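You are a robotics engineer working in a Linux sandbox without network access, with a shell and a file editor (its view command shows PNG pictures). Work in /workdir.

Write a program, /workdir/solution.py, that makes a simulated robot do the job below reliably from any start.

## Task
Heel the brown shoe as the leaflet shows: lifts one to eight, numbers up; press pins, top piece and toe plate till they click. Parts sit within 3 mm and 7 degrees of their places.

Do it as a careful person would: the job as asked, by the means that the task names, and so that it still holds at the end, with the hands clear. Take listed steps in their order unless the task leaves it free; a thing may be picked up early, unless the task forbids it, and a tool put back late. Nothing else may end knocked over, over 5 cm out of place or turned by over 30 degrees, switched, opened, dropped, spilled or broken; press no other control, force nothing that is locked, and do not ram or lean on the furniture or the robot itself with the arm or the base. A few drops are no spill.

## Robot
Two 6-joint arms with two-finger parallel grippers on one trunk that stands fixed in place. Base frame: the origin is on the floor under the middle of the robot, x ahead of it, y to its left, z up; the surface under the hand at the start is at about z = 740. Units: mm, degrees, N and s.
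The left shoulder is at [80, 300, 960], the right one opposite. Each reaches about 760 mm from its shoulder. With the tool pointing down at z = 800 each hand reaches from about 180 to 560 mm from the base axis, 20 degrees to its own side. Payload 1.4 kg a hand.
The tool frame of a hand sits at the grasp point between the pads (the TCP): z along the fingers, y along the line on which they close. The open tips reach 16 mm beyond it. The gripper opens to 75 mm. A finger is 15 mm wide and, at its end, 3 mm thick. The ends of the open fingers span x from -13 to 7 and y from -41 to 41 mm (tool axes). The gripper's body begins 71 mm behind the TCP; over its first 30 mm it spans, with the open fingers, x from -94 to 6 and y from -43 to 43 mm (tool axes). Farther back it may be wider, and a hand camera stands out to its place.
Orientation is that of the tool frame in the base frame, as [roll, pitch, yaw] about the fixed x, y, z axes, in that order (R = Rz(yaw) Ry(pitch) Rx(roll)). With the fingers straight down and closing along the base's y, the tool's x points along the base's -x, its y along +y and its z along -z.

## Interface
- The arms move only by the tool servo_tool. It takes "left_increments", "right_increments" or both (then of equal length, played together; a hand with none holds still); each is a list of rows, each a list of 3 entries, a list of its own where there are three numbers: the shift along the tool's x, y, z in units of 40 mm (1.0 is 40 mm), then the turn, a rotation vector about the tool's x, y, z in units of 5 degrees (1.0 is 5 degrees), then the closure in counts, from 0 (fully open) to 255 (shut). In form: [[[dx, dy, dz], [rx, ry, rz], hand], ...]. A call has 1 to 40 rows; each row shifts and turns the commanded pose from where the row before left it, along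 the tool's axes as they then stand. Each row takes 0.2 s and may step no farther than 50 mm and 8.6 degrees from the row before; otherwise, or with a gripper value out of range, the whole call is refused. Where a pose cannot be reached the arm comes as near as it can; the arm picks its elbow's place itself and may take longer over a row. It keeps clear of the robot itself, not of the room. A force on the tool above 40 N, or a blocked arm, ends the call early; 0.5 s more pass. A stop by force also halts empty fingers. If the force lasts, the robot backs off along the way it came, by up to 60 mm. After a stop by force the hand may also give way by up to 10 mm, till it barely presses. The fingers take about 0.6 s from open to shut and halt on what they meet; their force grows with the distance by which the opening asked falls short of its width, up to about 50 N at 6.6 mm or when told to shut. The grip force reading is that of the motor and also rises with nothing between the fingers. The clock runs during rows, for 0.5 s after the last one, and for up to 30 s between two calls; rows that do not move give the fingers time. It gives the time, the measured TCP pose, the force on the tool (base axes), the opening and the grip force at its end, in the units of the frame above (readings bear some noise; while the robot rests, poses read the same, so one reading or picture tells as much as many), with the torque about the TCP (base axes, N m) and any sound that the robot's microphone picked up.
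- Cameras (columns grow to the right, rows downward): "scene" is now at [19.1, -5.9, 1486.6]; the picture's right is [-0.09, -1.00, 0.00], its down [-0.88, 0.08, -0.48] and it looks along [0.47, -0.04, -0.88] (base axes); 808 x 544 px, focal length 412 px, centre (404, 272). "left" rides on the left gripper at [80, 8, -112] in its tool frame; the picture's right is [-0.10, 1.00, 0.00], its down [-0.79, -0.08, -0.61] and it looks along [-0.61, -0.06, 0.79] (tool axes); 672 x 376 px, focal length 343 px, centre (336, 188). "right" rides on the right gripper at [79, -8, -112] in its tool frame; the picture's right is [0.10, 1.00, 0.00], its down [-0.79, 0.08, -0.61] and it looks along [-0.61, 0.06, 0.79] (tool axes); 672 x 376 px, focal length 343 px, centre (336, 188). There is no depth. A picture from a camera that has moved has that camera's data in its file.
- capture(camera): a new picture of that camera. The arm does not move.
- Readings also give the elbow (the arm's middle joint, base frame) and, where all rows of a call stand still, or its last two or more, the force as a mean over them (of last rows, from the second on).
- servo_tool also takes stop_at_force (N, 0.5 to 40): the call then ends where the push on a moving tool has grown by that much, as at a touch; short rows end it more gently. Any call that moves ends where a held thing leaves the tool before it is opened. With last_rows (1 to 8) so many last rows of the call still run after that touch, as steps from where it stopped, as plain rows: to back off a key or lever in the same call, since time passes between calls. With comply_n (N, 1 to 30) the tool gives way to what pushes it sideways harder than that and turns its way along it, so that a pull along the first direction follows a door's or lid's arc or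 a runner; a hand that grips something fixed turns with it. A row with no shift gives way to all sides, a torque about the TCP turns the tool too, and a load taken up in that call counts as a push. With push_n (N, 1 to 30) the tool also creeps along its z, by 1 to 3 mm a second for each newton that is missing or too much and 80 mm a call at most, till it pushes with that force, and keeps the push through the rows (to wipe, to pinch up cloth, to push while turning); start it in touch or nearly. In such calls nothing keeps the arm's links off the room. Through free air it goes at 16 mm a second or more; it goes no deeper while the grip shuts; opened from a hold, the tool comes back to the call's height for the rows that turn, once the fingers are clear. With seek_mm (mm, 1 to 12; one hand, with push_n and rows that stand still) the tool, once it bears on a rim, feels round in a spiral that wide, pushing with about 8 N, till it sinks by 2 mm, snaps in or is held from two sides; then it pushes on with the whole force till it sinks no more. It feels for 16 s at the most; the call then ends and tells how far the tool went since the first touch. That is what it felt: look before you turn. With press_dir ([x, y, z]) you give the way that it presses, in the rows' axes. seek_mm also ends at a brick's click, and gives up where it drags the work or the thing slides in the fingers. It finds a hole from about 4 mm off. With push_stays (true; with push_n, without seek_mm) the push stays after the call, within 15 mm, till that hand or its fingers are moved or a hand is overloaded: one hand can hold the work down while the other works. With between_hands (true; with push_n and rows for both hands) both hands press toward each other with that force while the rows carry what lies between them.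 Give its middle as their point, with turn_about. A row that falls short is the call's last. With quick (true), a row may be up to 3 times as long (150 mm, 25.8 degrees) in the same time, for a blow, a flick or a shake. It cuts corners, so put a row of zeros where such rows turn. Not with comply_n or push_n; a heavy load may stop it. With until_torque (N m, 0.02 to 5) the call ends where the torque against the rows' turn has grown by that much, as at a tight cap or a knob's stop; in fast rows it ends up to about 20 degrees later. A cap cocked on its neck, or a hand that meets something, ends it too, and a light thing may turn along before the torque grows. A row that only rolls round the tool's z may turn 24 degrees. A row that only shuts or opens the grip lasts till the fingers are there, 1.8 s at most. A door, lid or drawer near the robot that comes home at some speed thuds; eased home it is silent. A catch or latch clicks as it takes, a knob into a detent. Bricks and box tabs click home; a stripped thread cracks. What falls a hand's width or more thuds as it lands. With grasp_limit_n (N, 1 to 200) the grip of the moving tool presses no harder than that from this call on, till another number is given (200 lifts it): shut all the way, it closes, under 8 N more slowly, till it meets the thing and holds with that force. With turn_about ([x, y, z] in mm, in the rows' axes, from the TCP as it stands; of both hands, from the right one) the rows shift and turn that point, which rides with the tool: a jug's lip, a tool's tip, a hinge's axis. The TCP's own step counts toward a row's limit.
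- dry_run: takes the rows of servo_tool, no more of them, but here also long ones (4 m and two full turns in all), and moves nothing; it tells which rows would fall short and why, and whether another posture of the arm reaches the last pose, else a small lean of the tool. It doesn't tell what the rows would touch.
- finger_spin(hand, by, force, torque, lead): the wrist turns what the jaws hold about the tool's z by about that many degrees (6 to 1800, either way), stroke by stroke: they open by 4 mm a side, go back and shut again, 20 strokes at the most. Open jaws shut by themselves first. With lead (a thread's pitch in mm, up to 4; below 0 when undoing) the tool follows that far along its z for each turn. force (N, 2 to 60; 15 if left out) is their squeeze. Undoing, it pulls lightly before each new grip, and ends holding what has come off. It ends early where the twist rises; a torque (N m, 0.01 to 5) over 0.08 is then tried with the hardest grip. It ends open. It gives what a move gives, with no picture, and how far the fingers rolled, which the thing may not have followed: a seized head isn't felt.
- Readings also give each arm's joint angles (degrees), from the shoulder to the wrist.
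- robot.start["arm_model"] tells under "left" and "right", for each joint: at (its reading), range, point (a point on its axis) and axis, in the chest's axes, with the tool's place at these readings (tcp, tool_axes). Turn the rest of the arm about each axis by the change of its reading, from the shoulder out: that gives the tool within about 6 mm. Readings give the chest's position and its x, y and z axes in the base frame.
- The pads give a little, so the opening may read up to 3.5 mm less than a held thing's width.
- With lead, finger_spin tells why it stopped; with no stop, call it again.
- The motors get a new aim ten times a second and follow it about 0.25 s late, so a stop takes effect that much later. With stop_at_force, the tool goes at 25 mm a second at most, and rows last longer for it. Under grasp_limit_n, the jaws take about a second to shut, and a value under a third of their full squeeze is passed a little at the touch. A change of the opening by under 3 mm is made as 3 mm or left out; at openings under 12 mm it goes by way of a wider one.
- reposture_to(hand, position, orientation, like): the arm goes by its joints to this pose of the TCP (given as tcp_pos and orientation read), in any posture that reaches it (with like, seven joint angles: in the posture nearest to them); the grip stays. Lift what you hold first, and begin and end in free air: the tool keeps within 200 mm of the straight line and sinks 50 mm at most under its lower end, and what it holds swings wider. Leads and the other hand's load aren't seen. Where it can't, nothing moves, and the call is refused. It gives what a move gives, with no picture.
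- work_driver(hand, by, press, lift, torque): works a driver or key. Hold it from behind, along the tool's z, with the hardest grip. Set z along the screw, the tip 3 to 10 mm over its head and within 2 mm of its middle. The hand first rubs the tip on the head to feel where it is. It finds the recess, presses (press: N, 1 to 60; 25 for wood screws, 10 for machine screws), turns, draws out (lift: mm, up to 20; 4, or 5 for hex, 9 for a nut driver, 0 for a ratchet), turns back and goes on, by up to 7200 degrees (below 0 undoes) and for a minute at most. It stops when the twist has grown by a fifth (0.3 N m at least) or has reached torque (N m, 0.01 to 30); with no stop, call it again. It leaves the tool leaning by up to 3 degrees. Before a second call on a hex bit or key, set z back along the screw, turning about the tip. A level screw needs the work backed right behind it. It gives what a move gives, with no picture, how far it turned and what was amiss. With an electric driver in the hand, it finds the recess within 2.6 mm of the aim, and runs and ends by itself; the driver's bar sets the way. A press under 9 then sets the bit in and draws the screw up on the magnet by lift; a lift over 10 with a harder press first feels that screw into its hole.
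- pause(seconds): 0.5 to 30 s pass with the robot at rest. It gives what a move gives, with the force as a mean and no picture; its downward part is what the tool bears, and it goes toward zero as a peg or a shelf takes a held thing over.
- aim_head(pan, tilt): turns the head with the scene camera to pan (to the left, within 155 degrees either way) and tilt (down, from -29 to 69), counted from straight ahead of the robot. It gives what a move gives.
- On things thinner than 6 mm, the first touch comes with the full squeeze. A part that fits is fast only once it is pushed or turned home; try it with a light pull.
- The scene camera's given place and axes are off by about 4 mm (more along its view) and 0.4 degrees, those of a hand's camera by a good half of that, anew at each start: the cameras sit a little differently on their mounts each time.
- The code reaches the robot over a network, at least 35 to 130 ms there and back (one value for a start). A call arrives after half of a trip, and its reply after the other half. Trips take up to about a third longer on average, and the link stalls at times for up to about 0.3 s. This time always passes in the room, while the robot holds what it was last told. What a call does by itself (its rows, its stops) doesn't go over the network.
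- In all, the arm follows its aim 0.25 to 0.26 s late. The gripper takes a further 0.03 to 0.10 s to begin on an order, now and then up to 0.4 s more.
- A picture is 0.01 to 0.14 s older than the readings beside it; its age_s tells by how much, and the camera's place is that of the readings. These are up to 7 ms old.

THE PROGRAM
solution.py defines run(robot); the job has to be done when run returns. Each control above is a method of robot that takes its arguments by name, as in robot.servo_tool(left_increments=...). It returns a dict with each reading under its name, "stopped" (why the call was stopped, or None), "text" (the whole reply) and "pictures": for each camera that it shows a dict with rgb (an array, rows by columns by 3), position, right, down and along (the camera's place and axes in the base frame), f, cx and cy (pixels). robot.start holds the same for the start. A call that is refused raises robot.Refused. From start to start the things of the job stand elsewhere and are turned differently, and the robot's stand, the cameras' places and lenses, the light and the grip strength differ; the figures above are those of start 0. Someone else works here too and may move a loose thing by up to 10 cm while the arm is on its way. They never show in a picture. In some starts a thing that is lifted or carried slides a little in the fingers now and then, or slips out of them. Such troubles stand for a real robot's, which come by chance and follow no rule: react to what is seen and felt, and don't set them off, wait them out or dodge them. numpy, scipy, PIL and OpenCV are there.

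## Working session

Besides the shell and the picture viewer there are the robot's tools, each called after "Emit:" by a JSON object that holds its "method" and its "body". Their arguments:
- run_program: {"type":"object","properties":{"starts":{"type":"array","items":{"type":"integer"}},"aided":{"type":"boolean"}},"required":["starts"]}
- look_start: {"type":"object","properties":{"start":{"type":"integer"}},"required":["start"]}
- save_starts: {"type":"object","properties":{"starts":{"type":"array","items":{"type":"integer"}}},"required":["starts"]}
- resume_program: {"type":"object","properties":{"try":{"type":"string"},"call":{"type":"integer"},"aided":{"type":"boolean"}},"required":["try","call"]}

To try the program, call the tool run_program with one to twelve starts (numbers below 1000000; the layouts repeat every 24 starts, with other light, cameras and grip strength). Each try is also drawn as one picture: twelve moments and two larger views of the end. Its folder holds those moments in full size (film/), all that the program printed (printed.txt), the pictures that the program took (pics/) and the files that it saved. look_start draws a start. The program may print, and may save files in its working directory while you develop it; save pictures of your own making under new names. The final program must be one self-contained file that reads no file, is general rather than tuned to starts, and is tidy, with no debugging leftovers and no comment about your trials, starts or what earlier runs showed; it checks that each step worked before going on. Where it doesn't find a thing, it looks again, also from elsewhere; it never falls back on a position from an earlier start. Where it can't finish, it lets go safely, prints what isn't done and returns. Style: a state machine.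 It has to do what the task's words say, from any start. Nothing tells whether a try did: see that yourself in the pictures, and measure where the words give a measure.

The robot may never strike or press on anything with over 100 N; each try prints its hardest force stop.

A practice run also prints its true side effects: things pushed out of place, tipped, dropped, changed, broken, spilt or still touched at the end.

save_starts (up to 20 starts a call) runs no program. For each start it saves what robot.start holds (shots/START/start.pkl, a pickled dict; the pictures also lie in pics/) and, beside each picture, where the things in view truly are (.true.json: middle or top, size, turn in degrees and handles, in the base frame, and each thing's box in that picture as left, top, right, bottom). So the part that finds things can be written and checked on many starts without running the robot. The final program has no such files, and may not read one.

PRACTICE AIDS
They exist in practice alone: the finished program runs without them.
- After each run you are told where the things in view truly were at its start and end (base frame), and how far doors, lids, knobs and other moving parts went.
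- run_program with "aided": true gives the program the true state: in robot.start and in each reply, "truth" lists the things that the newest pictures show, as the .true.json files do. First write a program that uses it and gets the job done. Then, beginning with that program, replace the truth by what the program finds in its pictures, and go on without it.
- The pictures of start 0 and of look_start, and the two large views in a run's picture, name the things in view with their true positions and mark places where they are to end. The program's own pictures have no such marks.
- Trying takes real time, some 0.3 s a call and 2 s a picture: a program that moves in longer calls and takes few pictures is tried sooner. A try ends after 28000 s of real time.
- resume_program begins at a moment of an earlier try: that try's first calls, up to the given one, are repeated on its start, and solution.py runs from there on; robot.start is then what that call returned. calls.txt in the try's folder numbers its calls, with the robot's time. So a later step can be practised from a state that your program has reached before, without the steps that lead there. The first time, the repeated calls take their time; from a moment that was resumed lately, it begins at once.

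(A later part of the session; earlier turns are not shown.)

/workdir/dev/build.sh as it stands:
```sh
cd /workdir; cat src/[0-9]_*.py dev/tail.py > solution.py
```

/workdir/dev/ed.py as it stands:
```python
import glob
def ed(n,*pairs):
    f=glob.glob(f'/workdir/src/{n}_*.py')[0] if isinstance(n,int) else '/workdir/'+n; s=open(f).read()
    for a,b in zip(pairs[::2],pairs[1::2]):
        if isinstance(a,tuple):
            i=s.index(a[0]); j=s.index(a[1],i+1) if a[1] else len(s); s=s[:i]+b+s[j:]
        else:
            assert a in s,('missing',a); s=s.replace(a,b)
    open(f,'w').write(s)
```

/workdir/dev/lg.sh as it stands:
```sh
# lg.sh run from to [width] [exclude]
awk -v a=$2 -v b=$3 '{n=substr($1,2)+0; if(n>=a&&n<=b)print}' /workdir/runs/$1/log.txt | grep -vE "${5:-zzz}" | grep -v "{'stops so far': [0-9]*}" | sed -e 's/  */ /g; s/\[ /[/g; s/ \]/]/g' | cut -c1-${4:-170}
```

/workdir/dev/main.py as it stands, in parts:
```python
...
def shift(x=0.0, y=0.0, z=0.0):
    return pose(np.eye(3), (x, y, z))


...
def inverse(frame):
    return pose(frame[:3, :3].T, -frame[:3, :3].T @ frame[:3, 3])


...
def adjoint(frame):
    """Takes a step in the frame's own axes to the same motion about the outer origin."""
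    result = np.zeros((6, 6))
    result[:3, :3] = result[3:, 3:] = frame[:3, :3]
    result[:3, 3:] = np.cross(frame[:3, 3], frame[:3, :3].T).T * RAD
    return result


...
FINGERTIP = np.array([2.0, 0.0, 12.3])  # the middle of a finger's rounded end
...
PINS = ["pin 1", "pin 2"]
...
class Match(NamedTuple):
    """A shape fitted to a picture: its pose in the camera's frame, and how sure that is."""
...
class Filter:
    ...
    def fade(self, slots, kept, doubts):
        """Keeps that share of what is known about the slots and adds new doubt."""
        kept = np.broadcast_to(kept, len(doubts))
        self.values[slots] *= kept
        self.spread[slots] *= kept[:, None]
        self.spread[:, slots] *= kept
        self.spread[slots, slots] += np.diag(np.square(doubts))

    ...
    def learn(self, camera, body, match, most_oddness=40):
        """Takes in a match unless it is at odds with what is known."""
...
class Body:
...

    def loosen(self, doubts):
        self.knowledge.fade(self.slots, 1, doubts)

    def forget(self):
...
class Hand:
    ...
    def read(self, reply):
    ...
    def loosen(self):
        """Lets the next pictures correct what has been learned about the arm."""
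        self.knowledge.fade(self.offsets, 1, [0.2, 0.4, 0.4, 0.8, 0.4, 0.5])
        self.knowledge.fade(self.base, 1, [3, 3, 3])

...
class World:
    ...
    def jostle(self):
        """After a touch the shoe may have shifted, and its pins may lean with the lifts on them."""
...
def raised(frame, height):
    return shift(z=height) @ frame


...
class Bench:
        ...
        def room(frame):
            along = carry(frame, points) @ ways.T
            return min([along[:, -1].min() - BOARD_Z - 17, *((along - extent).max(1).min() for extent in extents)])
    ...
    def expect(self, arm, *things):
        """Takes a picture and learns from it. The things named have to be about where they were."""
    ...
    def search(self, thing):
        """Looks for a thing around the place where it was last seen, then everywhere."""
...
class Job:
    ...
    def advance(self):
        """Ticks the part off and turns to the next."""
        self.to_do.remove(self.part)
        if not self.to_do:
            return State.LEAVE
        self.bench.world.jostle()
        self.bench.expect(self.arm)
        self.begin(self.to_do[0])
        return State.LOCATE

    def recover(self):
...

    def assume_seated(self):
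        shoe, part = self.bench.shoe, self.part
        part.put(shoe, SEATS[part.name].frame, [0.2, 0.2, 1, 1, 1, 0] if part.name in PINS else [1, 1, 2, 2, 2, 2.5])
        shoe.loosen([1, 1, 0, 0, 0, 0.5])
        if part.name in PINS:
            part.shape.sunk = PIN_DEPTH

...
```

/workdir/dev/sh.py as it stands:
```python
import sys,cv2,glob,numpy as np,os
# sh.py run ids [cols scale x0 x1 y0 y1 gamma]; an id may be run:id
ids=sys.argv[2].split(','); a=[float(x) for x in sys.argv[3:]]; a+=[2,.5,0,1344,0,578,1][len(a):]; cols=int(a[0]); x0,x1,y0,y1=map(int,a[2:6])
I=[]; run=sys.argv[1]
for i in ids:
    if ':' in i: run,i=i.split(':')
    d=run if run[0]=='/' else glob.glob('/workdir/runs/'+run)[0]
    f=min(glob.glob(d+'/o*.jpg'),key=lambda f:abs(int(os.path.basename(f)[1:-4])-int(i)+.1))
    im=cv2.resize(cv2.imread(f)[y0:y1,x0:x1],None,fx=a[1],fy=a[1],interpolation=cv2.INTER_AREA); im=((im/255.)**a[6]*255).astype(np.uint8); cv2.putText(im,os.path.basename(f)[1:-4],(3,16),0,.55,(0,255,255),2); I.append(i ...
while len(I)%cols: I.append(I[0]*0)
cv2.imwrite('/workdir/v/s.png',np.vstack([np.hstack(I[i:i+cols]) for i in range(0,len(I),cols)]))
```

View /workdir/v/s.png

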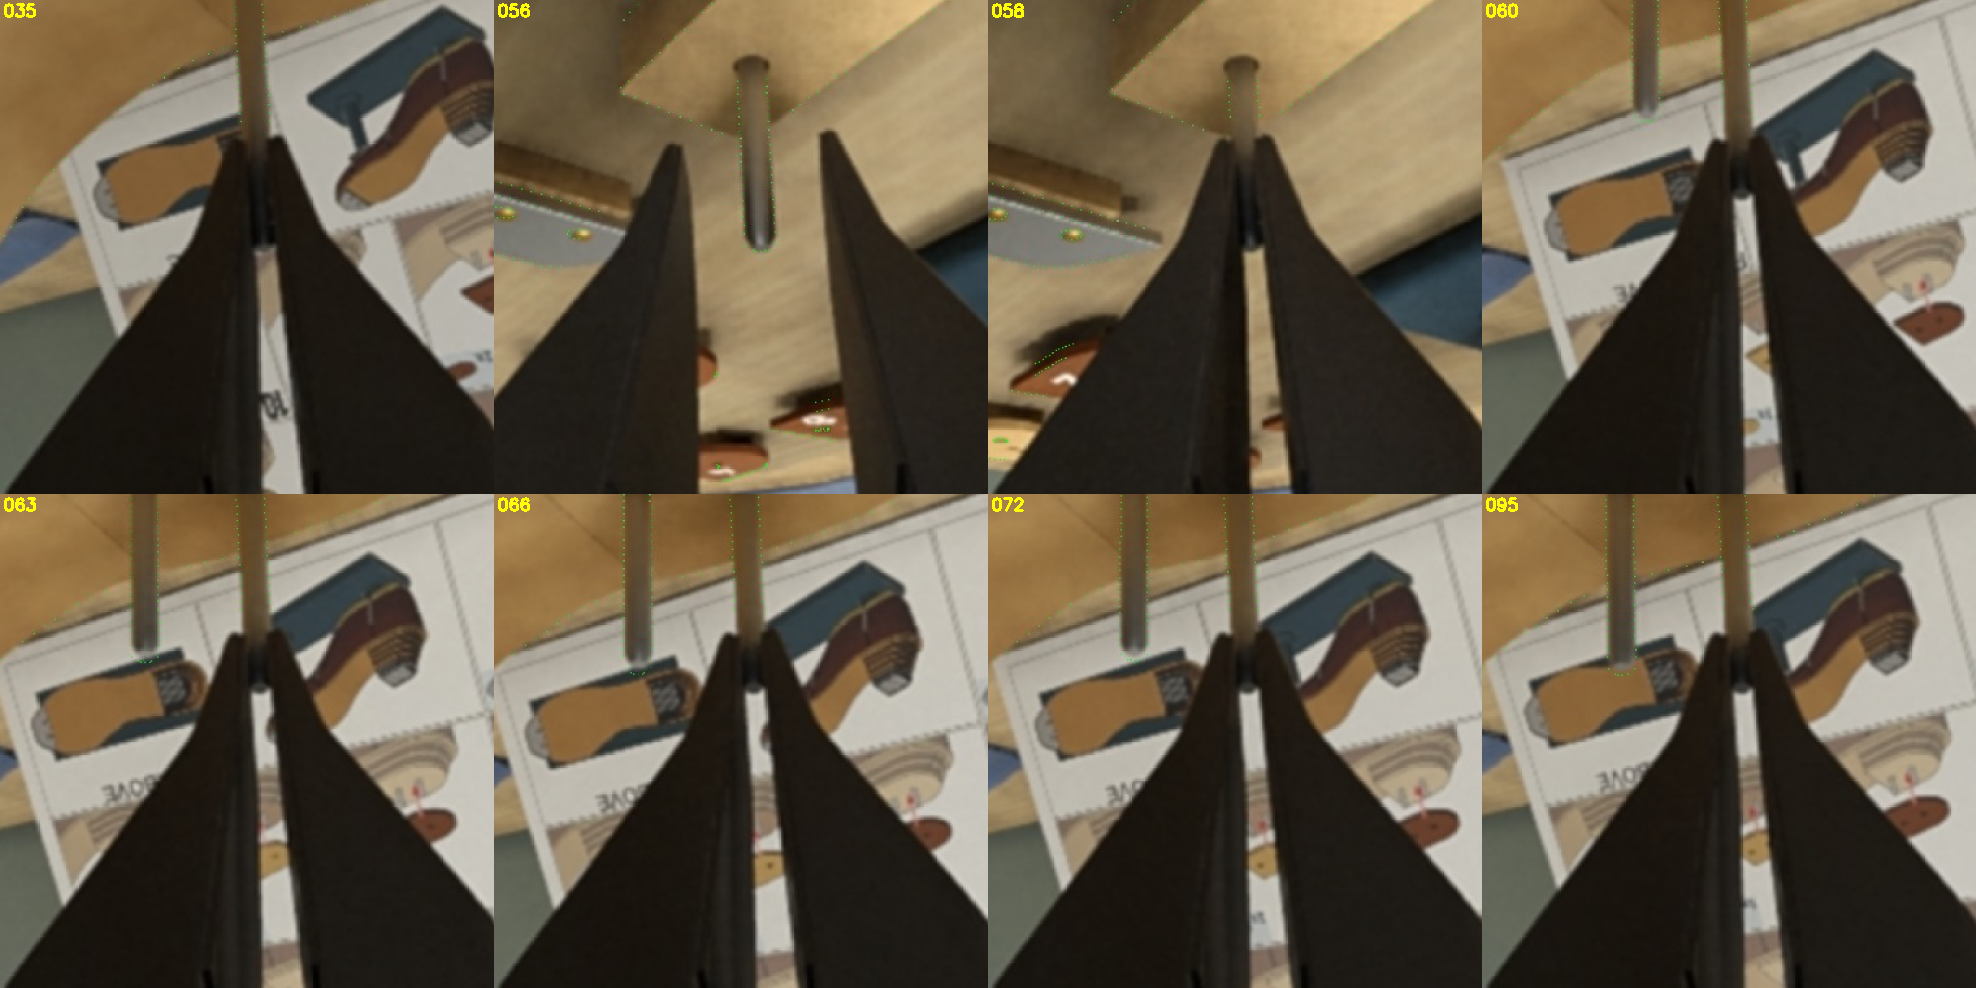

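```bash
cd /workdir; python dev/sh.py 033_start99 33,35,60,63,66,70,78,88 4 1.3 520 820 0 300
```

```text
(no output)
```

View /workdir/v/s.png

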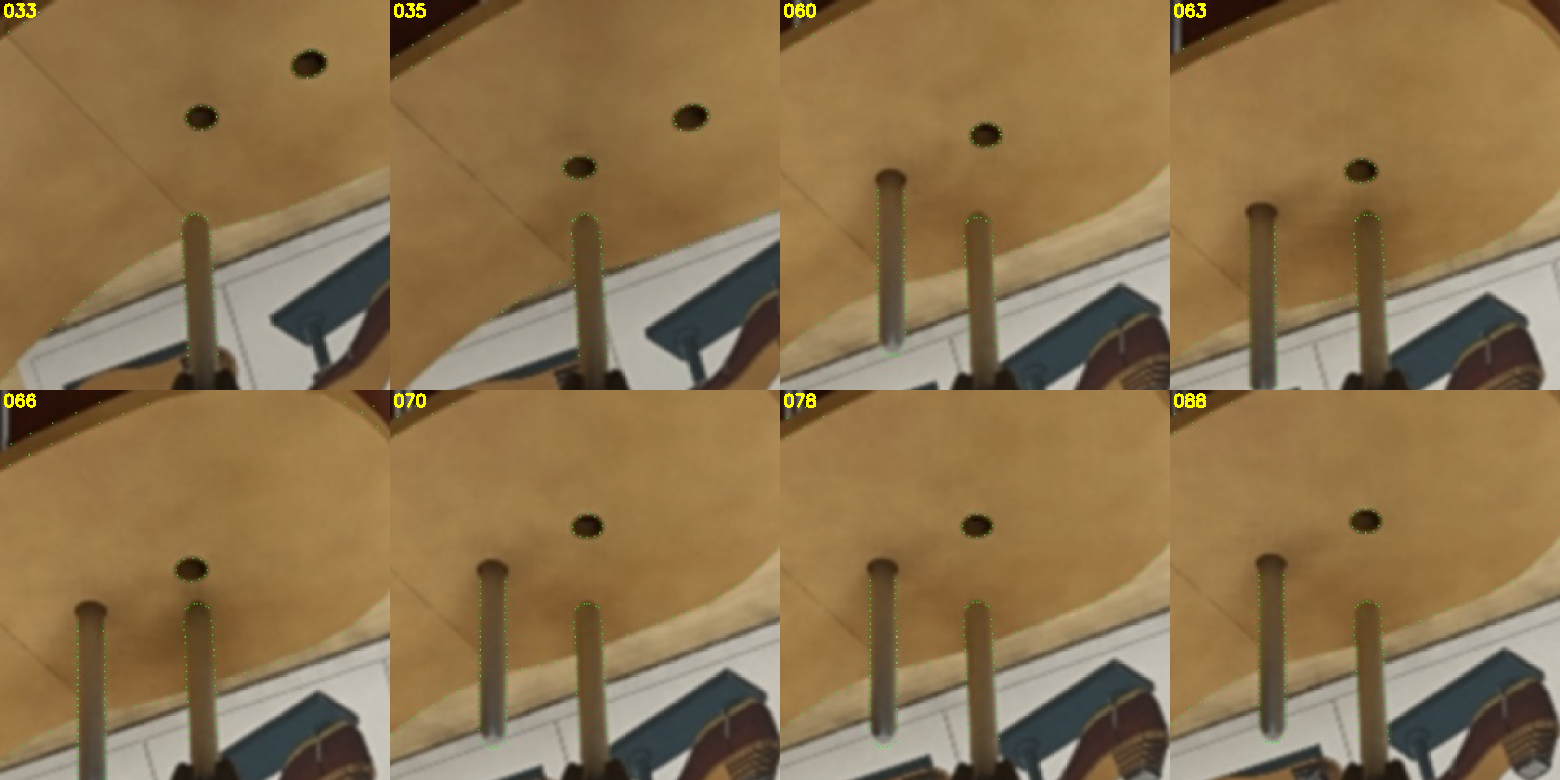

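```bash
cd /workdir; cat dev/slide.py dev/slips.py | head -50; grep -h -B1 -A0 "inhand" runs/033_*/log.txt runs/028_*/log.txt runs/025_*/log.txt | grep inhand | sed 's/.*inhand \[//; s/\]//' | awk '{if ($1*$1+$2*$2+$3*$3>9 || $4*$4+$5*$5>25) print}' | head -40; cat dev/resume.py
```

```text
import glob,sys,re,numpy as np
for d in sorted(sum((glob.glob('/workdir/runs/%s_*'%r) for r in sys.argv[1:]),[])):
    out=[];st=None;k=0;n=0
    for l in open(d+'/log.txt'):
        t=l.split('] ',1)[-1].strip()
        if t.startswith('=='):
            st=t.split()[1]; part=' '.join(t.split()[2:4]).replace('lift ','L')
        if t.startswith('opening'): k=0;n+=1
        if 'left the tool' in t: out.append(part+':OUT%d'%k)
        if st=='OFFER' and t.startswith(('look','follow '+part.replace('L','lift '))):
            m=re.search(r' '+part+r':[\d./]+\[([^\]]*)\]',t) if t.startswith('look') else re.search(r"True .*\[([^\]\[]*)\]'\]",t)
            if m:
                v=np.array(m.group(1).split(),float)
                if np.abs(v[1:3]).max()>(2.2 if k==0 else 1.5) or np.abs(v[3:5]).max()>5: out.append('%s#%d[%.1f %.1f r%.0f]'%(part,k,v[1],v[2],v[3]))
                k+=1
    print(d[-11:].replace('_start',':'),n,' '.join(out))
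import pickle,glob,sys,numpy as np
for d in sorted(sum((glob.glob('/workdir/runs/%s_*'%r) for r in sys.argv[1:]),[])):
    try: log=open(d+'/log.txt').read()
    except: continue
    if 'left the tool' not in log: continue
    f=open(d+'/rec.pkl','rb'); st=pickle.load(f); R=[]
    try:
        while 1: R.append(pickle.load(f))
    except EOFError: pass
    for i,(n,kw,e) in enumerate(R):
        if 'left the tool' in str(e.get('stopped')):
            s='left' if 'left_increments' in kw else 'right'
            prev=[r[2] for r in R[:i] if s+'_tcp_pos' in r[2]][-1]
            line=[l for l in log.split('\n') if l.startswith('[%d '%(i+1)) and 'XX' in l]
            print(d[-11:],i+1,e['stopped'][:20],'of',len(kw[s+'_increments']),'from',prev[s+'_tcp_pos'],'at',e[s+'_tcp_pos'],e[s+'_orientation'],'open',e[s+'_opening'],e.get('heard'),line[:1])
            name=line[0].split('XX ')[1].split(' ',1)[1].split(' the')[0] if line else ''
            key={'top piece':'rubber top','toe plate':'toe plate'}.get(name) or ('heel pin' if 'pin' in name else 'number '+'x one two three four five six seven eight'.split()[int(name[-1])])
            for n2,k2,e2 in R[i:]:
                t=[t for t in e2.get('truth') or [] if key in t['name']]
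                if t: print('    ->',[(t['centre'],t['yaw'],t['tilt']) for t in t]); break
-0.15 -1.57  4.59  0.24 -1.   -0.04
-0.16 -1.54  4.6   0.24 -1.08  0.01
-0.15 -1.59  4.6   0.29 -1.03  0.17
-0.06 -1.92  4.5  -0.55  0.43  0.21
-0.15 -2.77  2.36 -0.58 -0.7   0.65
-0.03 -3.58  4.01 -0.42 -0.61  0.03
-0.03 -2.28  4.89  0.06  0.43  0.55
-0.05 -1.79  4.29 -0.25  0.66  0.44
 0.13 -3.24  4.39 -0.66  0.66  0.29
-0.11 -2.    4.02 -0.68 -0.14  0.1 
-0.   -2.51  5.17 -1.25 -0.54 -0.03
-0.13  0.21  4.51  0.76  0.5   0.05
 0.02 -1.94  4.23 -0.85  0.08  0.24
 0.15 -1.67  4.93 -0.32 -0.14  0.05
-0.11  0.84  4.54 -0.26  0.3   1.17
 0.05 -3.85  6.22 -1.05  0.17  0.38
-0.01 -1.15  4.52  0.07  0.22  0.04
 0.14 -2.06  5.22 -0.31 -0.65  0.21
0.11 0.24 5.11 0.12 1.02 0.25
0.09 0.2  5.18 0.13 1.16 0.26
0.1  0.22 5.2  0.2  1.28 0.21
-0.24 -2.91  4.64 -0.15 -2.44 -0.08
-0.04 -3.43  5.27 -0.47  0.13 -0.17
-0.07  1.46  3.01  1.25  0.38 -0.05
 0.05 -3.37  4.75 -1.37 -0.13 -0.26
 0.05 -0.29  4.96 -0.24  0.26  0.01
-0.04 -5.54  6.79 -1.49  0.54  0.23
-0.09 -3.87  5.59 -0.78  0.27  0.3 
 0.1  -4.17  4.01 -1.02 -0.17  0.15
-0.04 -3.27  4.96 -1.3  -0.7   0.34
-0.06 -3.82  0.75 -1.17 -0.16  0.04
-0.76 -3.06 -1.41 -4.28 -1.75  0.48
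-0.17 -0.9   5.1  -0.03 -1.28 -0.34
-0.12 -3.53  5.68 -1.04 -0.74  0.04
-0.14 -2.02  4.62 -1.66 -1.49 -0.18
 0.04 -2.28  3.53 -1.25 -0.94 -0.03
 0.03 -2.4   3.48 -1.25 -1.12  0.06
-0.03 -2.48  3.41 -1.3  -1.08  0.02
-0.1  -2.71  4.27 -1.07 -0.65 -0.1 
-0.07 -3.14  4.67 -0.15  0.67  0.15
import sys,pickle,glob,zlib,base64,os
def states(run):
    f=open(glob.glob('/workdir/runs/'+run)[0]+'/states.pkl','rb')
    try:
        while 1: yield pickle.load(f)
    except EOFError: pass
if __name__=='__main__':
    # resume.py [exp.py] run:call[:state] ...
    os.system('sh /workdir/dev/build.sh'); out={}; o=open('/workdir/solution.py','a')
    for a in sys.argv[1:]:
        if a.endswith('.py'): o.write('\n'+open(a).read()); continue
        run,call,*st=a.split(':')
        c,tag,b=[s for s in states(run) if s[0]==int(call) and s[1]!='picture' and (not st or s[1]==st[0])][0]
        clock=float(open('/workdir/runs/%s/calls.txt'%run).read().split('\n%d '%c)[1].split()[0])
        from d1 import aims
        A={k:a.tolist() for i,k,h,a,d,kw in aims(run) if i<=c} if run<'015' else {}
        out[clock]=(A,tag,base64.b64encode(zlib.compress(b)),c); print(run,c,tag,clock)
    o.write('\n_RESUME=%r\n'%out)
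```

```bash
cd /workdir; python dev/slide.py 025 028 033 | cut -c1-200; python dev/slips.py 02[2-58] 033 | cut -c1-220; grep -h -B1 "RES.* pin" runs/0{22,23,24,25,28,32,33}_*/log.txt 2>/dev/null | grep inhand | sed 's/.*inhand \[//; s/\]//' | python -c "
import sys,numpy as np
a=np.array([l.split() for l in sys.stdin],float); a=a[np.abs(a[:,2])<2]; print(len(a),a.mean(0).round(2),a.std(0).round(2),np.abs(a).max(0))"; grep -h "RES.* pin" runs/0{22,23,24,25,27,28,32,33}_*/log.txt | grep -v "l 3[0-9] try\|try [0-9][0-9]" | awk '{print $4,$10}' | sort | uniq -c
```

```text
025:37 14 top piece#0[-3.8 -3.3 r-2]
025:39 16 top piece#0[-6.3 -3.7 r-2]
025:40 16 L2#0[-1.1 -4.4 r3] L5#0[3.6 -1.2 r0]
025:41 16 top piece#0[-3.0 -1.6 r-1]
025:44 17 top piece#0[-2.4 -1.1 r-0]
025:45 12 top piece#0[-3.2 -1.5 r-1]
025:47 12 L1#0[1.9 -2.6 r2] L2#0[-1.1 -2.9 r2] L7#0[4.6 -0.9 r0]
025:52 13 L2#0[-0.7 -2.7 r2] top piece#0[-5.1 -1.4 r1] top piece#1[1.8 0.7 r0] toe plate:OUT7
025:56 12 L2#0[-1.2 -3.6 r2] L7:OUT0
025:60 15 L1#5[0.0 -1.9 r3] L4:OUT0 L7#0[2.4 -1.2 r1] top piece#0[-2.5 -2.2 r-1]
025:62 12 top piece#0[-2.6 -1.6 r-1]
025:66 15 top piece#0[-3.1 -4.6 r-4]
028:24 13 L3#0[2.9 -0.7 r1] top piece#0[-2.3 -1.5 r-1]
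028:25 15 top piece#0[-1.2 -2.4 r-2]
028:28 12 L6#0[0.4 -4.1 r-0] toe plate#0[0.2 2.7 r1]
028:36 15 
028:40 18 L3#0[3.7 -0.3 r1] L7#0[3.5 -2.0 r2] top piece#0[-2.7 -1.7 r-1] toe plate#0[-1.3 2.4 r-0]
028:43 13 L4#0[1.1 -3.6 r1] top piece#0[-2.4 -1.2 r-0]
028:47 15 L2:OUT0 L4#0[-1.3 -6.3 r3] L6#0[-0.9 -4.4 r4] top piece#0[-2.9 -1.3 r-1]
028:52 13 L1:OUT0 L4#0[-0.5 -3.0 r2] top piece#0[-2.6 -0.8 r0]
028:56 16 L2#0[0.5 -5.7 r0] L3#8[3.9 0.8 r-3] L4#0[-0.5 -6.3 r1] L6#0[-0.2 -5.3 r2] top piece#0[-2.3 -2.7 r-2]
028:60 14 top piece#0[-2.3 -1.8 r-1]
33:100 12 
33:102 16 top piece#0[-4.4 -1.5 r-2]
33:104 16 top piece#0[-3.0 -3.6 r-3]
33:106 12 L4#0[0.4 -2.3 r0] L7#0[3.0 -0.5 r1] top piece#0[-3.8 -2.1 r-2]
33:107 16 top piece#0[-2.7 -1.6 r-2]
33:108 13 L6#0[0.4 -4.8 r1] top piece#0[-3.5 -2.6 r-2]
33:110 12 L4#0[0.1 -2.4 r1] L6#0[0.8 -5.0 r2] top piece#0[-2.9 -0.5 r-1] top piece#1[1.7 1.0 r0]
33:114 15 L3#4[6.5 -1.0 r1] top piece#0[-1.8 -2.6 r-3]
33:115 13 top piece#0[-3.5 -1.0 r-1]
033:97 15 L5#0[3.2 -0.7 r1] top piece#0[-3.1 -3.7 r-4]
033:98 17 L1#0[-0.4 -3.3 r0] L1#2[-0.2 -4.0 r1] L4#0[0.6 -5.9 r1] L5#0[3.4 -1.0 r1] top piece#0[-4.3 -2.5 r-2]
033:99 2 
025_start52 358 stopped in row 2 (ri of 14 from [556.6, -201.4, 942.4] at [555.6, -201.6, 955.9] [177.8, 22.6, 177.6] open 12.9 None ['[358 602] XX offer toe plate the arm was stopped']
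    -> [([557.0, -205.0, 911.0], -90.0, 15)]
025_start56 298 stopped in row 6 (le of 27 from [298.5, 8.2, 783.8] at [296.9, 11.0, 852.2] [179.3, 10.3, -178.2] open 41.5 None ['[298 504] XX offer lift 7 the arm was stopped']
    -> [([252.0, 10.0, 756.0], -17.0, 22)]
025_start60 220 stopped in row 16 (r of 33 from [538.7, -336.2, 770.8] at [413.0, -57.0, 981.3] [165.0, 39.2, 171.2] open 31.3 None ['[220 342] XX offer lift 4 the arm was stopped']
    -> [([473.0, -111.0, 910.0], -89.0, 0)]
028_start47 118 stopped in row 9 (ri of 30 from [419.7, -332.5, 769.6] at [442.9, -335.1, 961.6] [-170.5, 49.7, -170.6] open 39.6 None ['[118 174] XX offer lift 2 the arm was stopped']
    -> [([451.0, -339.0, 758.0], -95.0, 13)]
028_start52 97 stopped in row 8 (le of 27 from [583.2, 305.8, 767.6] at [603.6, 178.8, 903.2] [-176.6, 35.2, -178.0] open 39.5 None ['[97 151] XX offer lift 1 the arm was stopped']
    -> [([618.0, 210.0, 761.0], -82.0, 20)]
122 [-0.14 -0.11  0.05 -0.11 -0.06 -0.08] [0.72 0.63 0.62 0.78 0.73 0.13] [1.63 1.56 1.8  3.24 2.55 0.48]
      1 MISS 0
      1 MISS 1
      1 MISS 2
      2 NOCLICK 0
      1 NOCLICK 1
    121 ON 0
      1 ON 1
      1 ON 2
      1 ON 3grep: runs/022_*/log.txt: No such file or directory
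grep: runs/023_*/log.txt: No such file or directory
```

```bash
cd /workdir/dev; python - <<'E'
from ed import ed
ed(4,'''    def loosen(self, doubts):
        self.knowledge.fade(self.slots, 1, doubts)
''','''    def loosen(self, doubts, pivot=shift()):
        """Adds doubt: shifts along the pivot's axes, and turns about them."""
        play = adjoint(pivot) * doubts
        self.knowledge.spread[self.slots, self.slots] += play @ play.T
''')
ed(7,'''        self.bench.world.jostle()
        if self.misses % 4:
''','''        self.bench.world.jostle()
        if self.part.name in PINS:
            self.feel_pin()
        if self.misses % 4:
''','''    def assume_seated(self):
''','''    def feel_pin(self):
        """A pin that has missed stands on the shoe, which tells how it has slid along the line of sight."""
        bench, pin = self.bench, self.part
        pin.loosen([3, 0, 5, 0, 9, 0], inverse(pin.frame) @ self.arm.frame @ shift(*FINGERTIP))
        bench.expect(self.arm, pin)
        frame = inverse(bench.shoe.frame) @ pin.frame
        bench.world.room.learn(bench.shoe, pin, Match(raised(frame, -frame[2, 3]), np.diag([90, 90, 0.5, 90, 90, 90]) ** 2))

    def assume_seated(self):
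''')
E
python resume.py 033_start99:68:offer
```

```text
033_start99 68 offer 97.8
```

Emit:
{"method": "resume_program", "body": {"try": "033_start99", "call": 68}}

```text
start 99: the program ran to its end; ended at 735 s after 406 calls; force stops 0; side effects: none; picture: runs/034_start99/film.png
truly, at the start (base frame, mm): number one heel lift middle [590.0, 355.0, 760.0], turned -90.0 degrees; number two heel lift middle [475.0, -231.0, 760.0], turned -90.0 degrees; number three heel lift middle [475.0, 247.0, 760.0], turned -90.0 degrees; number four heel lift middle [590.0, -339.0, 760.0], turned -90.0 degrees; number five heel lift middle [590.0, 245.0, 760.0], turned -90.0 degrees; number six heel lift middle [475.0, 348.0, 760.0], turned -90.0 degrees; number seven heel lift middle [475.0, -343.0, 760.0], turned -90.0 degrees; number eight heel lift middle [590.0, -239.0, 760.0], turned -90.0 degrees; heel pin middle [395.0, -60.0, 775.0], turned -90.0 degrees; rubber top piece middle [395.0, 80.0, 762.0], turned -90.0 degrees; toe plate middle [394.0, -147.0, 757.0], turned -90.0 degrees; brown lasted shoe middle [550.0, -25.0, 828.0], turned -90.0 degrees; heel building board middle [505.0, 5.0, 752.0], turned -90.0 degrees; blue sock middle [756.0, -419.0, 743.0], its own corners (two of the hem, then the upper outer ends) [[697.0, -561.0, 745.0], [827.0, -429.0, 744.0], [772.0, -255.0, 745.0], [714.0, -277.0, 748.0]], the middle of its top edge [743.0, -439.0, 743.0], 100% lying open; right-foot cork footbed middle [605.0, 342.0, 514.0], turned 90.0 degrees; right-foot sandal sole middle [605.0, 210.0, 524.0], turned 90.0 degrees
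truly, at the end (base frame, mm): number one heel lift middle [551.0, 78.0, 874.0], turned -90.0 degrees; number two heel lift middle [551.0, 77.0, 879.0], turned -90.0 degrees; number three heel lift middle [550.0, 75.0, 883.0], turned -90.0 degrees; number four heel lift middle [551.0, 74.0, 887.0], turned -90.0 degrees; number five heel lift middle [550.0, 73.0, 892.0], turned -89.0 degrees; number six heel lift middle [550.0, 72.0, 896.0], turned -89.0 degrees; number seven heel lift middle [551.0, 71.0, 901.0], turned -89.0 degrees; number eight heel lift middle [550.0, 69.0, 905.0], turned -90.0 degrees; rubber top piece middle [550.0, 68.0, 913.0], turned -90.0 degrees; toe plate middle [553.0, -151.0, 908.0], turned -90.0 degrees; yellow right-foot shoe last middle [140.0, -698.0, 1074.0], turned 99.0 degrees; brown lasted shoe middle [550.0, -25.0, 828.0], turned -90.0 degrees; heel building board middle [505.0, 5.0, 752.0], turned -90.0 degrees
```

```bash
cd /workdir; ls runs | tail -2; d=$(ls runs | tail -1); sh dev/lg.sh $d 68 110 190 settle | head -50; grep "RES.*lift 8\|plan lift 8\|tops" runs/033_start98/log.txt | sed 's/  */ /g' | tail -22 | cut -c1-170
```

```text
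033_start99
034_start99
[68 0] == OFFER pin 2 
[70 102] look l shoe:1.00/0.80[-0.6 -1.5 0.6 -0.1 0. 0.] pin 1:0.95/1.00 pin 2:0.95/0.55[0.1 0.1 -0.3 -0.8 0.9 -0.]
[72 105] look l shoe:0.99/0.84[0.4 0.4 -0. 0. 0. -0.] pin 1:0.96/1.00 pin 2:0.93/0.55[0.1 0.1 -0.3 -0.8 1. -0.]
[72 105] lined up [-0.2 0.35 -0. -0.78 0.95 0.02] 9.4
[74 107] swing -16.4 missing 7.7 [3.16 2.99 15.71 -0.35 0.47 0.02] [-8.1 3.6 2.5]
[75 107] look l shoe:0.99/0.84[-0.1 0.4 -1.4 0.2 -0.1 0.] pin 1:1.00/1.00 pin 2:0.95/0.55[0.2 0.1 -0.3 -0.8 1. -0.]
[75 107] RES MISS pin 2 l 29 try 1 swung [3.2 3. 5.2 0.] seen [3.8 3.9 5.7 0.] tops 
[76 107] look l shoe:1.00/0.84[-0.4 -0.6 -0.8 0.1 -0. 0.] pin 1:0.96/1.00 pin 2:0.98/0.58[4.6 3.9 -5.3 -0.1 0.3 -0.]
[77 109] swing 10.0 missing 1.0 [8.97 9.37 19.54 2.01 -2.13 0.09] [8.4 -4.1 0.5]
[77 109] inhand [4.73 4.55 -7.63 1.17 -0.53 0.08]
[77 109] == OFFER pin 2 
[79 113] look l shoe:0.95/0.81[0.6 -1.5 1.1 -0.2 0. 0.] pin 1:0.98/1.00 pin 2:0.98/0.58[-0.1 -0.2 -0.2 -2.4 2.6 -0.]
[83 121] look l shoe:0.99/0.85[0.2 0.4 -0.4 0.1 0. 0.] pin 1:0.91/1.00 pin 2:0.98/0.58[0.1 0. -0.2 -1.9 2.1 -0.]
[83 121] lined up [0.63 -0.06 0. -0.41 0.52 0.14] 11.0
[85 123] swing -18.0 missing 3.8 [0.22 -0.55 8.09 -0.69 0.74 0.14] [-7.9 3.6 0.7]
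[86 123] look l shoe:1.00/0.89[-0.2 0.3 -1. 0.1 0. -0.] pin 1:0.96/1.00 pin 2:0.93/0.61[0. 0.1 -0.1 0.2 -0. 0.]
[86 123] inhand [4.7 4.42 -7.8 0.07 0.57 0.07]
[86 123] RES ON pin 2 l 28 try 2 swung [0.2 -0.5 -2.4 0.1] seen [0.6 0.2 -2. 0.2] tops 
[86 123] == PUSH pin 2 
[87 124] bear 4 [0.26 0.01 8.64 -0.24 0.38 0.17] [-1. -0.4 2.4]
[88 125] bear 8 [-0.54 0.05 5.05 -0.38 0.52 0.17] [-8.2 3. 3.2]
[89 126] bear 12 [-0.67 -0.69 3.35 -0.45 0.72 0.11] [-3. 1. 9.3]
[90 127] bear 16 [-1.91 -1.92 0.87 -0.8 1.07 0.11] [-3.7 1.3 13.2]
[91 128] !! servo_tool {'heard': 'snap'}
[91 128] bear 20 [-1.9 -2.33 -4.39 -1.08 1.48 0.06] [-5.1 1.9 14.1]
[92 129] bear 24 [-2.04 -2.9 -6.17 -1.35 1.63 0.01] [-4.6 0.6 21.1]
[93 131] bear 8 [0.64 -0.39 -1.52 -0.66 0.93 0.11] [-2.9 1.7 7.2]
[94 132] bear 0 [0.78 1.23 0.47 -0.45 0.72 0.21] [-8.3 3.7 -3.2]
[95 134] == CHECK pin 2 
[97 137] look l shoe:0.99/0.67[-0.4 -1. 0.5 -0. -0. -0.2] L5:1.00/0.89 ~L1:1.00/0.26 pin 1:0.98/1.00 pin 2:0.96/1.00[-0.1 -0.1 -1.4 -0.3 1.1 0.]
[97 137] sits pin 2 [-0.07 0. -0.06 0.09 0.89 0.]
[98 137] look l shoe:0.99/0.67[0. -0.2 0.6 -0. 0. -0.] L5:1.00/0.89 ~L1:1.00/0.28 pin 1:0.98/1.00 pin 2:0.96/1.00[-0.1 -0.1 -0.4 -1.5 1.1 0.]
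[98 137] tops [-0. -0.8 0.8 -0.1]
[98 137] == REACH lift 1 
[98 137] plan lift 1 left tilt 31 yaw -0 z 763.6 to shoe [-7. 50. 84. 14. 87. -5.] [27. 44. 68. 39. 104. 24.]
[101 145] look l L1:0.94/1.00[-1.4 2.1 -3.1 0.5 -0.5 -0.1] L5:0.99/0.90
[103 147] look l L1:0.89/0.94[-1. -0.1 0.1 0.1 -0.1 -0.1] L5:1.00/0.88
[103 147] lined up [0.78 0.66 -0.47 0.36 0.07 -0.24] 0.3
[104 148] swing -4.2 missing 0.2 [12.44 2.15 -5.78] [-0.7 0. -1.]
[105 150] grip 69.0 [12.55 2.25 -5.98]
[105 150] opening 69.0
[105 150] == OFFER lift 1 
[107 156] look l shoe:0.96/0.40[1.7 -0.5 0.3 0. -0. 0.1] L1:0.98/1.00[-0.1 -0.9 -0.2 0.4 -1.8 -0.2] pin 1:0.83/0.95 pin 2:0.89/1.00
[310 500] tops [-0.2 0.4 -0.2 0.3]
[310 500] plan lift 8 right tilt 22 yaw 0 z 760.7 to block [12. 57. 67. 31. 94. 14.] [ 43. 40. 98. 18. 84. -13.]
[330 542] plan lift 8 left tilt 25 yaw 60 z 768.7 to shoe [ 45. 52. 76. 59. 114. 105.] [22. 46. 55. 55. 98. 19.]
[354 583] RES MISS lift 8 l 27 try 0 swung [ 0.1 -0.6 -3.5 -0.1] seen [-0.1 -1.1 -3.1 -0.4] tops [-0.3 0.5 -0.3 0.4]
[367 599] RES MISS lift 8 l 28 try 1 swung [-0.7 -4.2 -0.8 0.2] seen [-1. -4.4 -0.6 -0.4] tops [-0.4 0.4 -0.4 0.2]
[378 614] RES MISS lift 8 l 28 try 2 swung [-1. -0.2 -3. -0.4] seen [-0.9 -1.5 -2.6 -0.4] tops [-0.4 0. -0.4 0. ]
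[392 635] RES MISS lift 8 l 28 try 3 swung [ 1.1 -1.4 -3. 0.2] seen [ 0.5 -2.4 -2.7 0.3] tops [-0.6 -0.3 -0.5 -0.2]
[404 651] RES MISS lift 8 l 28 try 4 swung [-1.1 -0.9 -3. -0.1] seen [-1.1 -2.2 -2.9 0.6] tops [-0.5 -0.3 -0.4 -0.1]
[415 666] RES MISS lift 8 l 28 try 5 swung [ 0. -1.5 -3.1 -0. ] seen [ 0.1 -2.3 -2.7 -0.4] tops [-0.4 -0.3 -0.5 -0.4]
[424 677] RES MISS lift 8 l 27 try 6 swung [ 0.2 0.3 -3.3 0.1] seen [ 0.3 -0.8 -3. -0.3] tops [-0.3 -0.4 -0.3 -0.6]
[434 692] RES MISS lift 8 l 28 try 7 swung [-0.4 0.2 -3.5 -0.1] seen [-0.7 -0.7 -3.2 -2.4] tops [-0.2 0.2 -0.1 -0.7]
[445 712] plan lift 8 left tilt 28 yaw 59 z 767.0 to shoe [ 46. 51. 78. 58. 116. 106.] [ 22. 42. 62. 49. 100. 19.]
[462 742] RES ON lift 8 l 27 try 8 swung [-0.4 -0.7 -4.2 -0. ] seen [-0.2 -1.8 -4. -2.3] tops [-0.2 0.3 -0.2 -0.7]
[467 747] tops [-0.1 0.1 -0.1 -0. ]
[482 772] RES ON top piece l 26 try 0 swung [-0.2 -0.2 -2.5 -0.2] seen [-0.4 -0.3 -1.9 -0.3] tops [-0.1 0.2 -0.1 0.1]
[491 782] RES NOCLICK top piece l 26 try 0 swung [-0.2 -0.2 -2.5 -0.2] seen [-2.4 -2.7 -1.4 -0.3] tops [-0.1 0.2 -0.1 0.1]
[501 793] RES ON top piece l 26 try 1 swung [-1.2 -0.8 -2.3 -0. ] seen [-0.6 -2.4 -1.6 -0. ] tops [-0.4 -0.7 -0.4 -0.7]
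[515 806] tops [ 0. 0. 0. -0.]
[539 852] RES MISS toe plate r 27 try 0 swung [ 1.1 -1.1 -1.5 -0.1] seen [ 1.7 -2.1 -0.8 -0.2] tops [ 0. -0. 0. 0.]
[555 876] RES MISS toe plate r 26 try 1 swung [ 1.3 -1.3 -1. 0.3] seen [ 1.9 -2.1 -0.4 0.5] tops [-0. -0. 0. 0.]
[567 892] RES ON toe plate r 25 try 2 swung [ 0.7 0.7 -3.9 0.1] seen [ 0.7 0.7 -3.6 0.1] tops [-0. 0. 0. 0.]
[587 918] tops [-0.4 -0. -0.4 -0.2]
```

```bash
cd /workdir; sh dev/lg.sh 033_start98 338 358 200 settle; sh dev/lg.sh 033_start98 420 424 200 settle; sh dev/lg.sh 033_start98 458 466 200 settle; python dev/sh.py 033_start98 354,378,404,424,434,462 3 1.5 460 880 110 460
```

```text
[338 559] look l ~block:0.98/0.50 L8:0.93/1.00[-0.1 1.5 0.3 0.1 0.1 -0.1] ~top piece:1.00/0.29
[338 559] lined up [-0.1 0.17 0.05 0.66 -0.86 -0.37] 7.8
[341 562] swing -12.4 missing -0.9 [4.8 -0.14 -3.78] [-1.5 2.5 1.2]
[342 564] grip 51.0 [4.66 -1.05 -3.78]
[342 564] opening 51.0
[342 564] == OFFER lift 8 
[344 570] look l shoe:0.95/0.34[2.1 -0.8 0.3 -0. -0. 0.2] L7:0.89/0.59 L8:0.83/1.00[0.1 -0.6 0.9 2. -3.7 -0.5] pin 1:0.65/1.00 pin 2:0.76/1.00
[348 577] look l shoe:0.94/0.34[0.5 -0.3 -0.8 0.1 -0. 0.] L7:0.91/0.52 L8:0.96/1.00[-0.1 -0.5 -0. 0.6 -0.9 -0.4]
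[350 580] look l shoe:0.95/0.35[-0.1 -0.3 -0. 0. 0.1 0.] L7:0.93/0.52 L8:0.98/1.00[-0. -0.2 -0. 0.3 -0.4 -0.]
[350 580] lined up [-0.01 0. -0. 1.12 -0.42 -0.12] 9.5
[353 583] swing -16.5 missing 2.6 [-0.21 -0.19 5.49 1.5 -0.61 -0.26] [-4.8 1.2 3.2]
[354 583] look l shoe:0.95/0.49[-0.1 0.5 -0.8 0.1 -0.1 0.1] L7:0.98/0.41 L8:0.94/1.00[-0. -0.1 -0. 0.2 -0.2 -0.]
[354 583] RES MISS lift 8 l 27 try 0 swung [0.1 -0.6 -3.5 -0.1] seen [-0.1 -1.1 -3.1 -0.4] tops [-0.3 0.5 -0.3 0.4]
[357 587] swing 10.0 missing -4.8 [-0.66 -2.99 22.27 -0.22 -0.04 -0.33] [4.9 -2.1 0.1]
[357 587] inhand [-0.07 -0. 2.07 3.56 -4.15 -0.86]
[357 587] == OFFER lift 8 
[420 674] look l shoe:0.94/0.36[-0.3 0.3 -0.3 0.1 -0. -0.] L7:0.93/0.52 L8:0.95/1.00[-0. -0. -0. -0. -0. 0.1]
[420 674] lined up [0.54 -0.12 0. 0.97 -0.67 0.22] 9.6
[423 677] swing -16.6 missing 2.4 [-0.06 -0.21 5.68 1.23 -0.87 -0.26] [-6.3 2. 2.1]
[424 677] look l shoe:0.94/0.49[-0.4 0.4 -0.6 0.1 -0.1 0.] L7:1.00/0.41 L8:0.93/1.00[0. 0.1 0. 0.1 0.1 -0.]
[424 677] RES MISS lift 8 l 27 try 6 swung [0.2 0.3 -3.3 0.1] seen [0.3 -0.8 -3. -0.3] tops [-0.3 -0.4 -0.3 -0.6]
[458 738] look l shoe:0.98/0.41[-0.1 -0.1 0.4 -0. 0.1 0.1] L7:0.95/0.50 L8:0.99/1.00[0. 0. -0. 0. 0.1 0.1]
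[458 738] lined up [0.03 0.13 -0. 0.84 -0.12 0.02] 5.3
[461 742] swing -12.3 missing 2.9 [-0.6 -0.91 4.8 1.14 -0.22 -2.46] [-4.1 1.3 3.1]
[462 742] look l shoe:0.93/0.48[-0.4 0.7 -0.3 0.1 -0. -0.1] L7:0.85/0.41 L8:0.96/1.00[-0. 0. 0. 0. -0. 0.1] ~pin 1:0.35/1.00 ~pin 2:0.35/1.00
[462 742] inhand [0.04 -0.02 2.76 0.79 0.56 0.1]
[462 742] RES ON lift 8 l 27 try 8 swung [-0.4 -0.7 -4.2 -0.] seen [-0.2 -1.8 -4. -2.3] tops [-0.2 0.3 -0.2 -0.7]
[464 745] == CHECK lift 8 
[466 747] look l shoe:0.96/0.58[-1.9 -0.5 0.8 -0.2 0.1 -0.1] L7:0.86/0.21 L8:0.85/0.77[-0.3 0.1 0.1 0.5 0.7 -0.5] pin 1:0.88/1.00 pin 2:0.65/1.00
[466 747] sits lift 8 [-0.27 0.02 0.03 0.43 0.63 -0.49]
```

View /workdir/v/s.png

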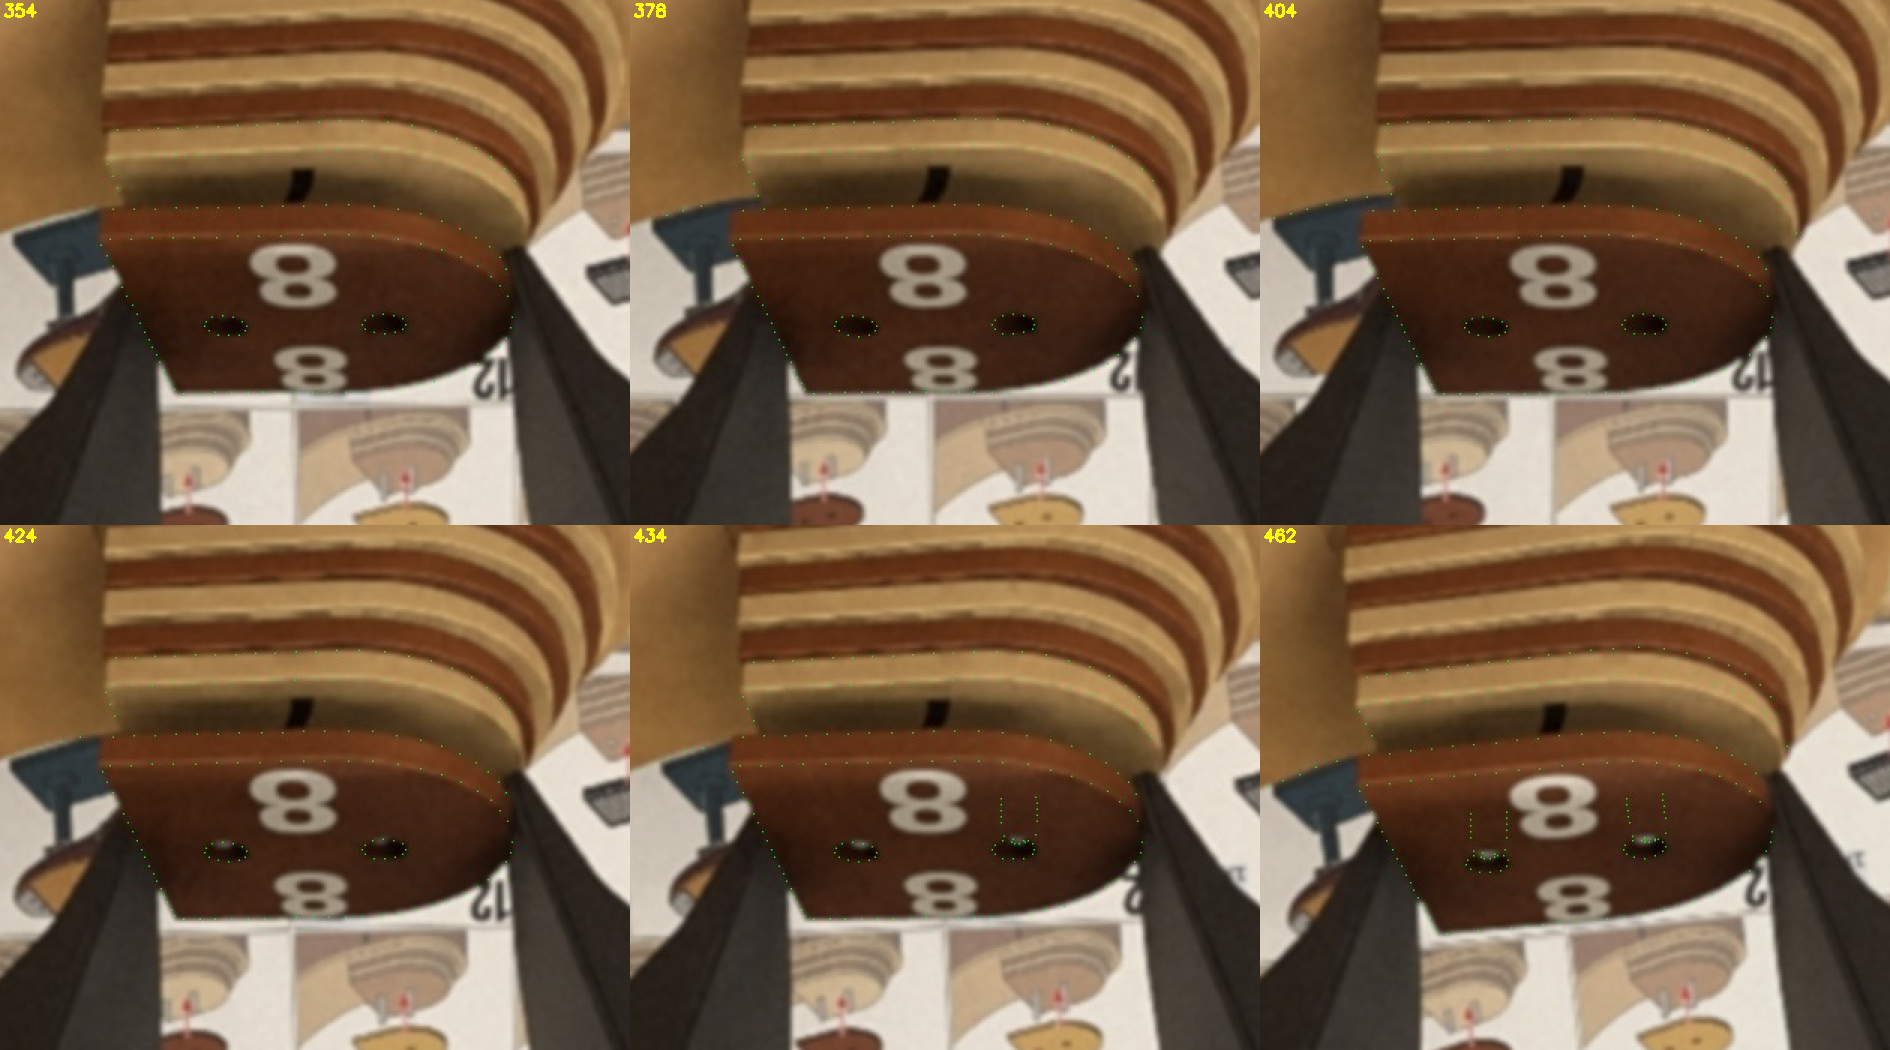

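```bash
cd /workdir; python - <<'E'
import glob,re,numpy as np,collections
H=collections.defaultdict(list); L8=[]
for d in sorted(sum((glob.glob('runs/%s_*'%r) for r in '025 027 028 031 032 033 034'.split()),[])):
    L=open(d+'/log.txt').read().split('\n')
    for i,l in enumerate(L):
        m=re.search(r'RES (\w+) (lift \d|top piece|toe plate) .* seen \[([^\]]*)\]',l)
        if not m or m[1]=='NOCLICK': continue
        z=float(m[3].split()[2]); ih=[x for x in (L[i-1:i] if m[1]=='ON' else L[i:i+4]) if 'inhand' in x]
        H[m[2] if m[2]=='lift 8' or 'lift' not in m[2] else 'lift'].append(z)
        if m[2]=='lift 8' and ih and z>-4.5: L8.append((d[5:8]+':'+d[14:],m[1][0],round(9+z,1),round(float(ih[0].split('inhand [')[1].split()[2])+2.4,1)))
for k,v in H.items(): print(k,dict(sorted(collections.Counter((np.round(np.array(v)*2)/2).tolist()).items())))
print(' '.join('%s %s h%.1f o%.1f;'%x for x in L8))
E
```

```text
lift {-13.5: 2, -13.0: 5, -12.5: 5, -12.0: 9, -11.5: 5, -11.0: 16, -10.5: 12, -10.0: 22, -9.5: 17, -9.0: 30, -8.5: 22, -8.0: 36, -7.5: 36, -7.0: 38, -6.5: 49, -6.0: 33, -5.5: 14, -5.0: 7, -4.5: 4, -4.0: 1, -2.5: 1, -2.0: 6, -1.5: 8, -1.0: 20, -0.5: 10}
lift 8 {-9.0: 1, -8.5: 2, -7.5: 1, -6.5: 3, -6.0: 9, -5.5: 4, -5.0: 10, -4.5: 5, -4.0: 1, -3.5: 1, -3.0: 5, -2.5: 3, -1.0: 1, -0.5: 3}
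top piece {-3.5: 1, -3.0: 4, -2.5: 8, -2.0: 22, -1.5: 23, -1.0: 7, -0.5: 4, 0.0: 5, 0.5: 4}
toe plate {-4.0: 4, -3.5: 15, -3.0: 8, -2.5: 7, -1.5: 1, -1.0: 8, -0.5: 6, 0.0: 23, 0.5: 21, 1.0: 9, 3.0: 1, 3.5: 4, 4.0: 14, 4.5: 5}
028:24 M h8.0 o1.8; 033:108 O h5.8 o3.6; 033:97 M h8.5 o2.1; 033:97 M h8.5 o2.1; 033:98 M h5.9 o4.5; 033:98 M h8.4 o4.4; 033:98 M h6.4 o4.4; 033:98 M h6.1 o4.4; 033:98 M h6.3 o4.4; 033:98 M h6.0 o4.4; 033:98 O h5.0 o5.2; 034:99 O h5.5 o5.0;
```

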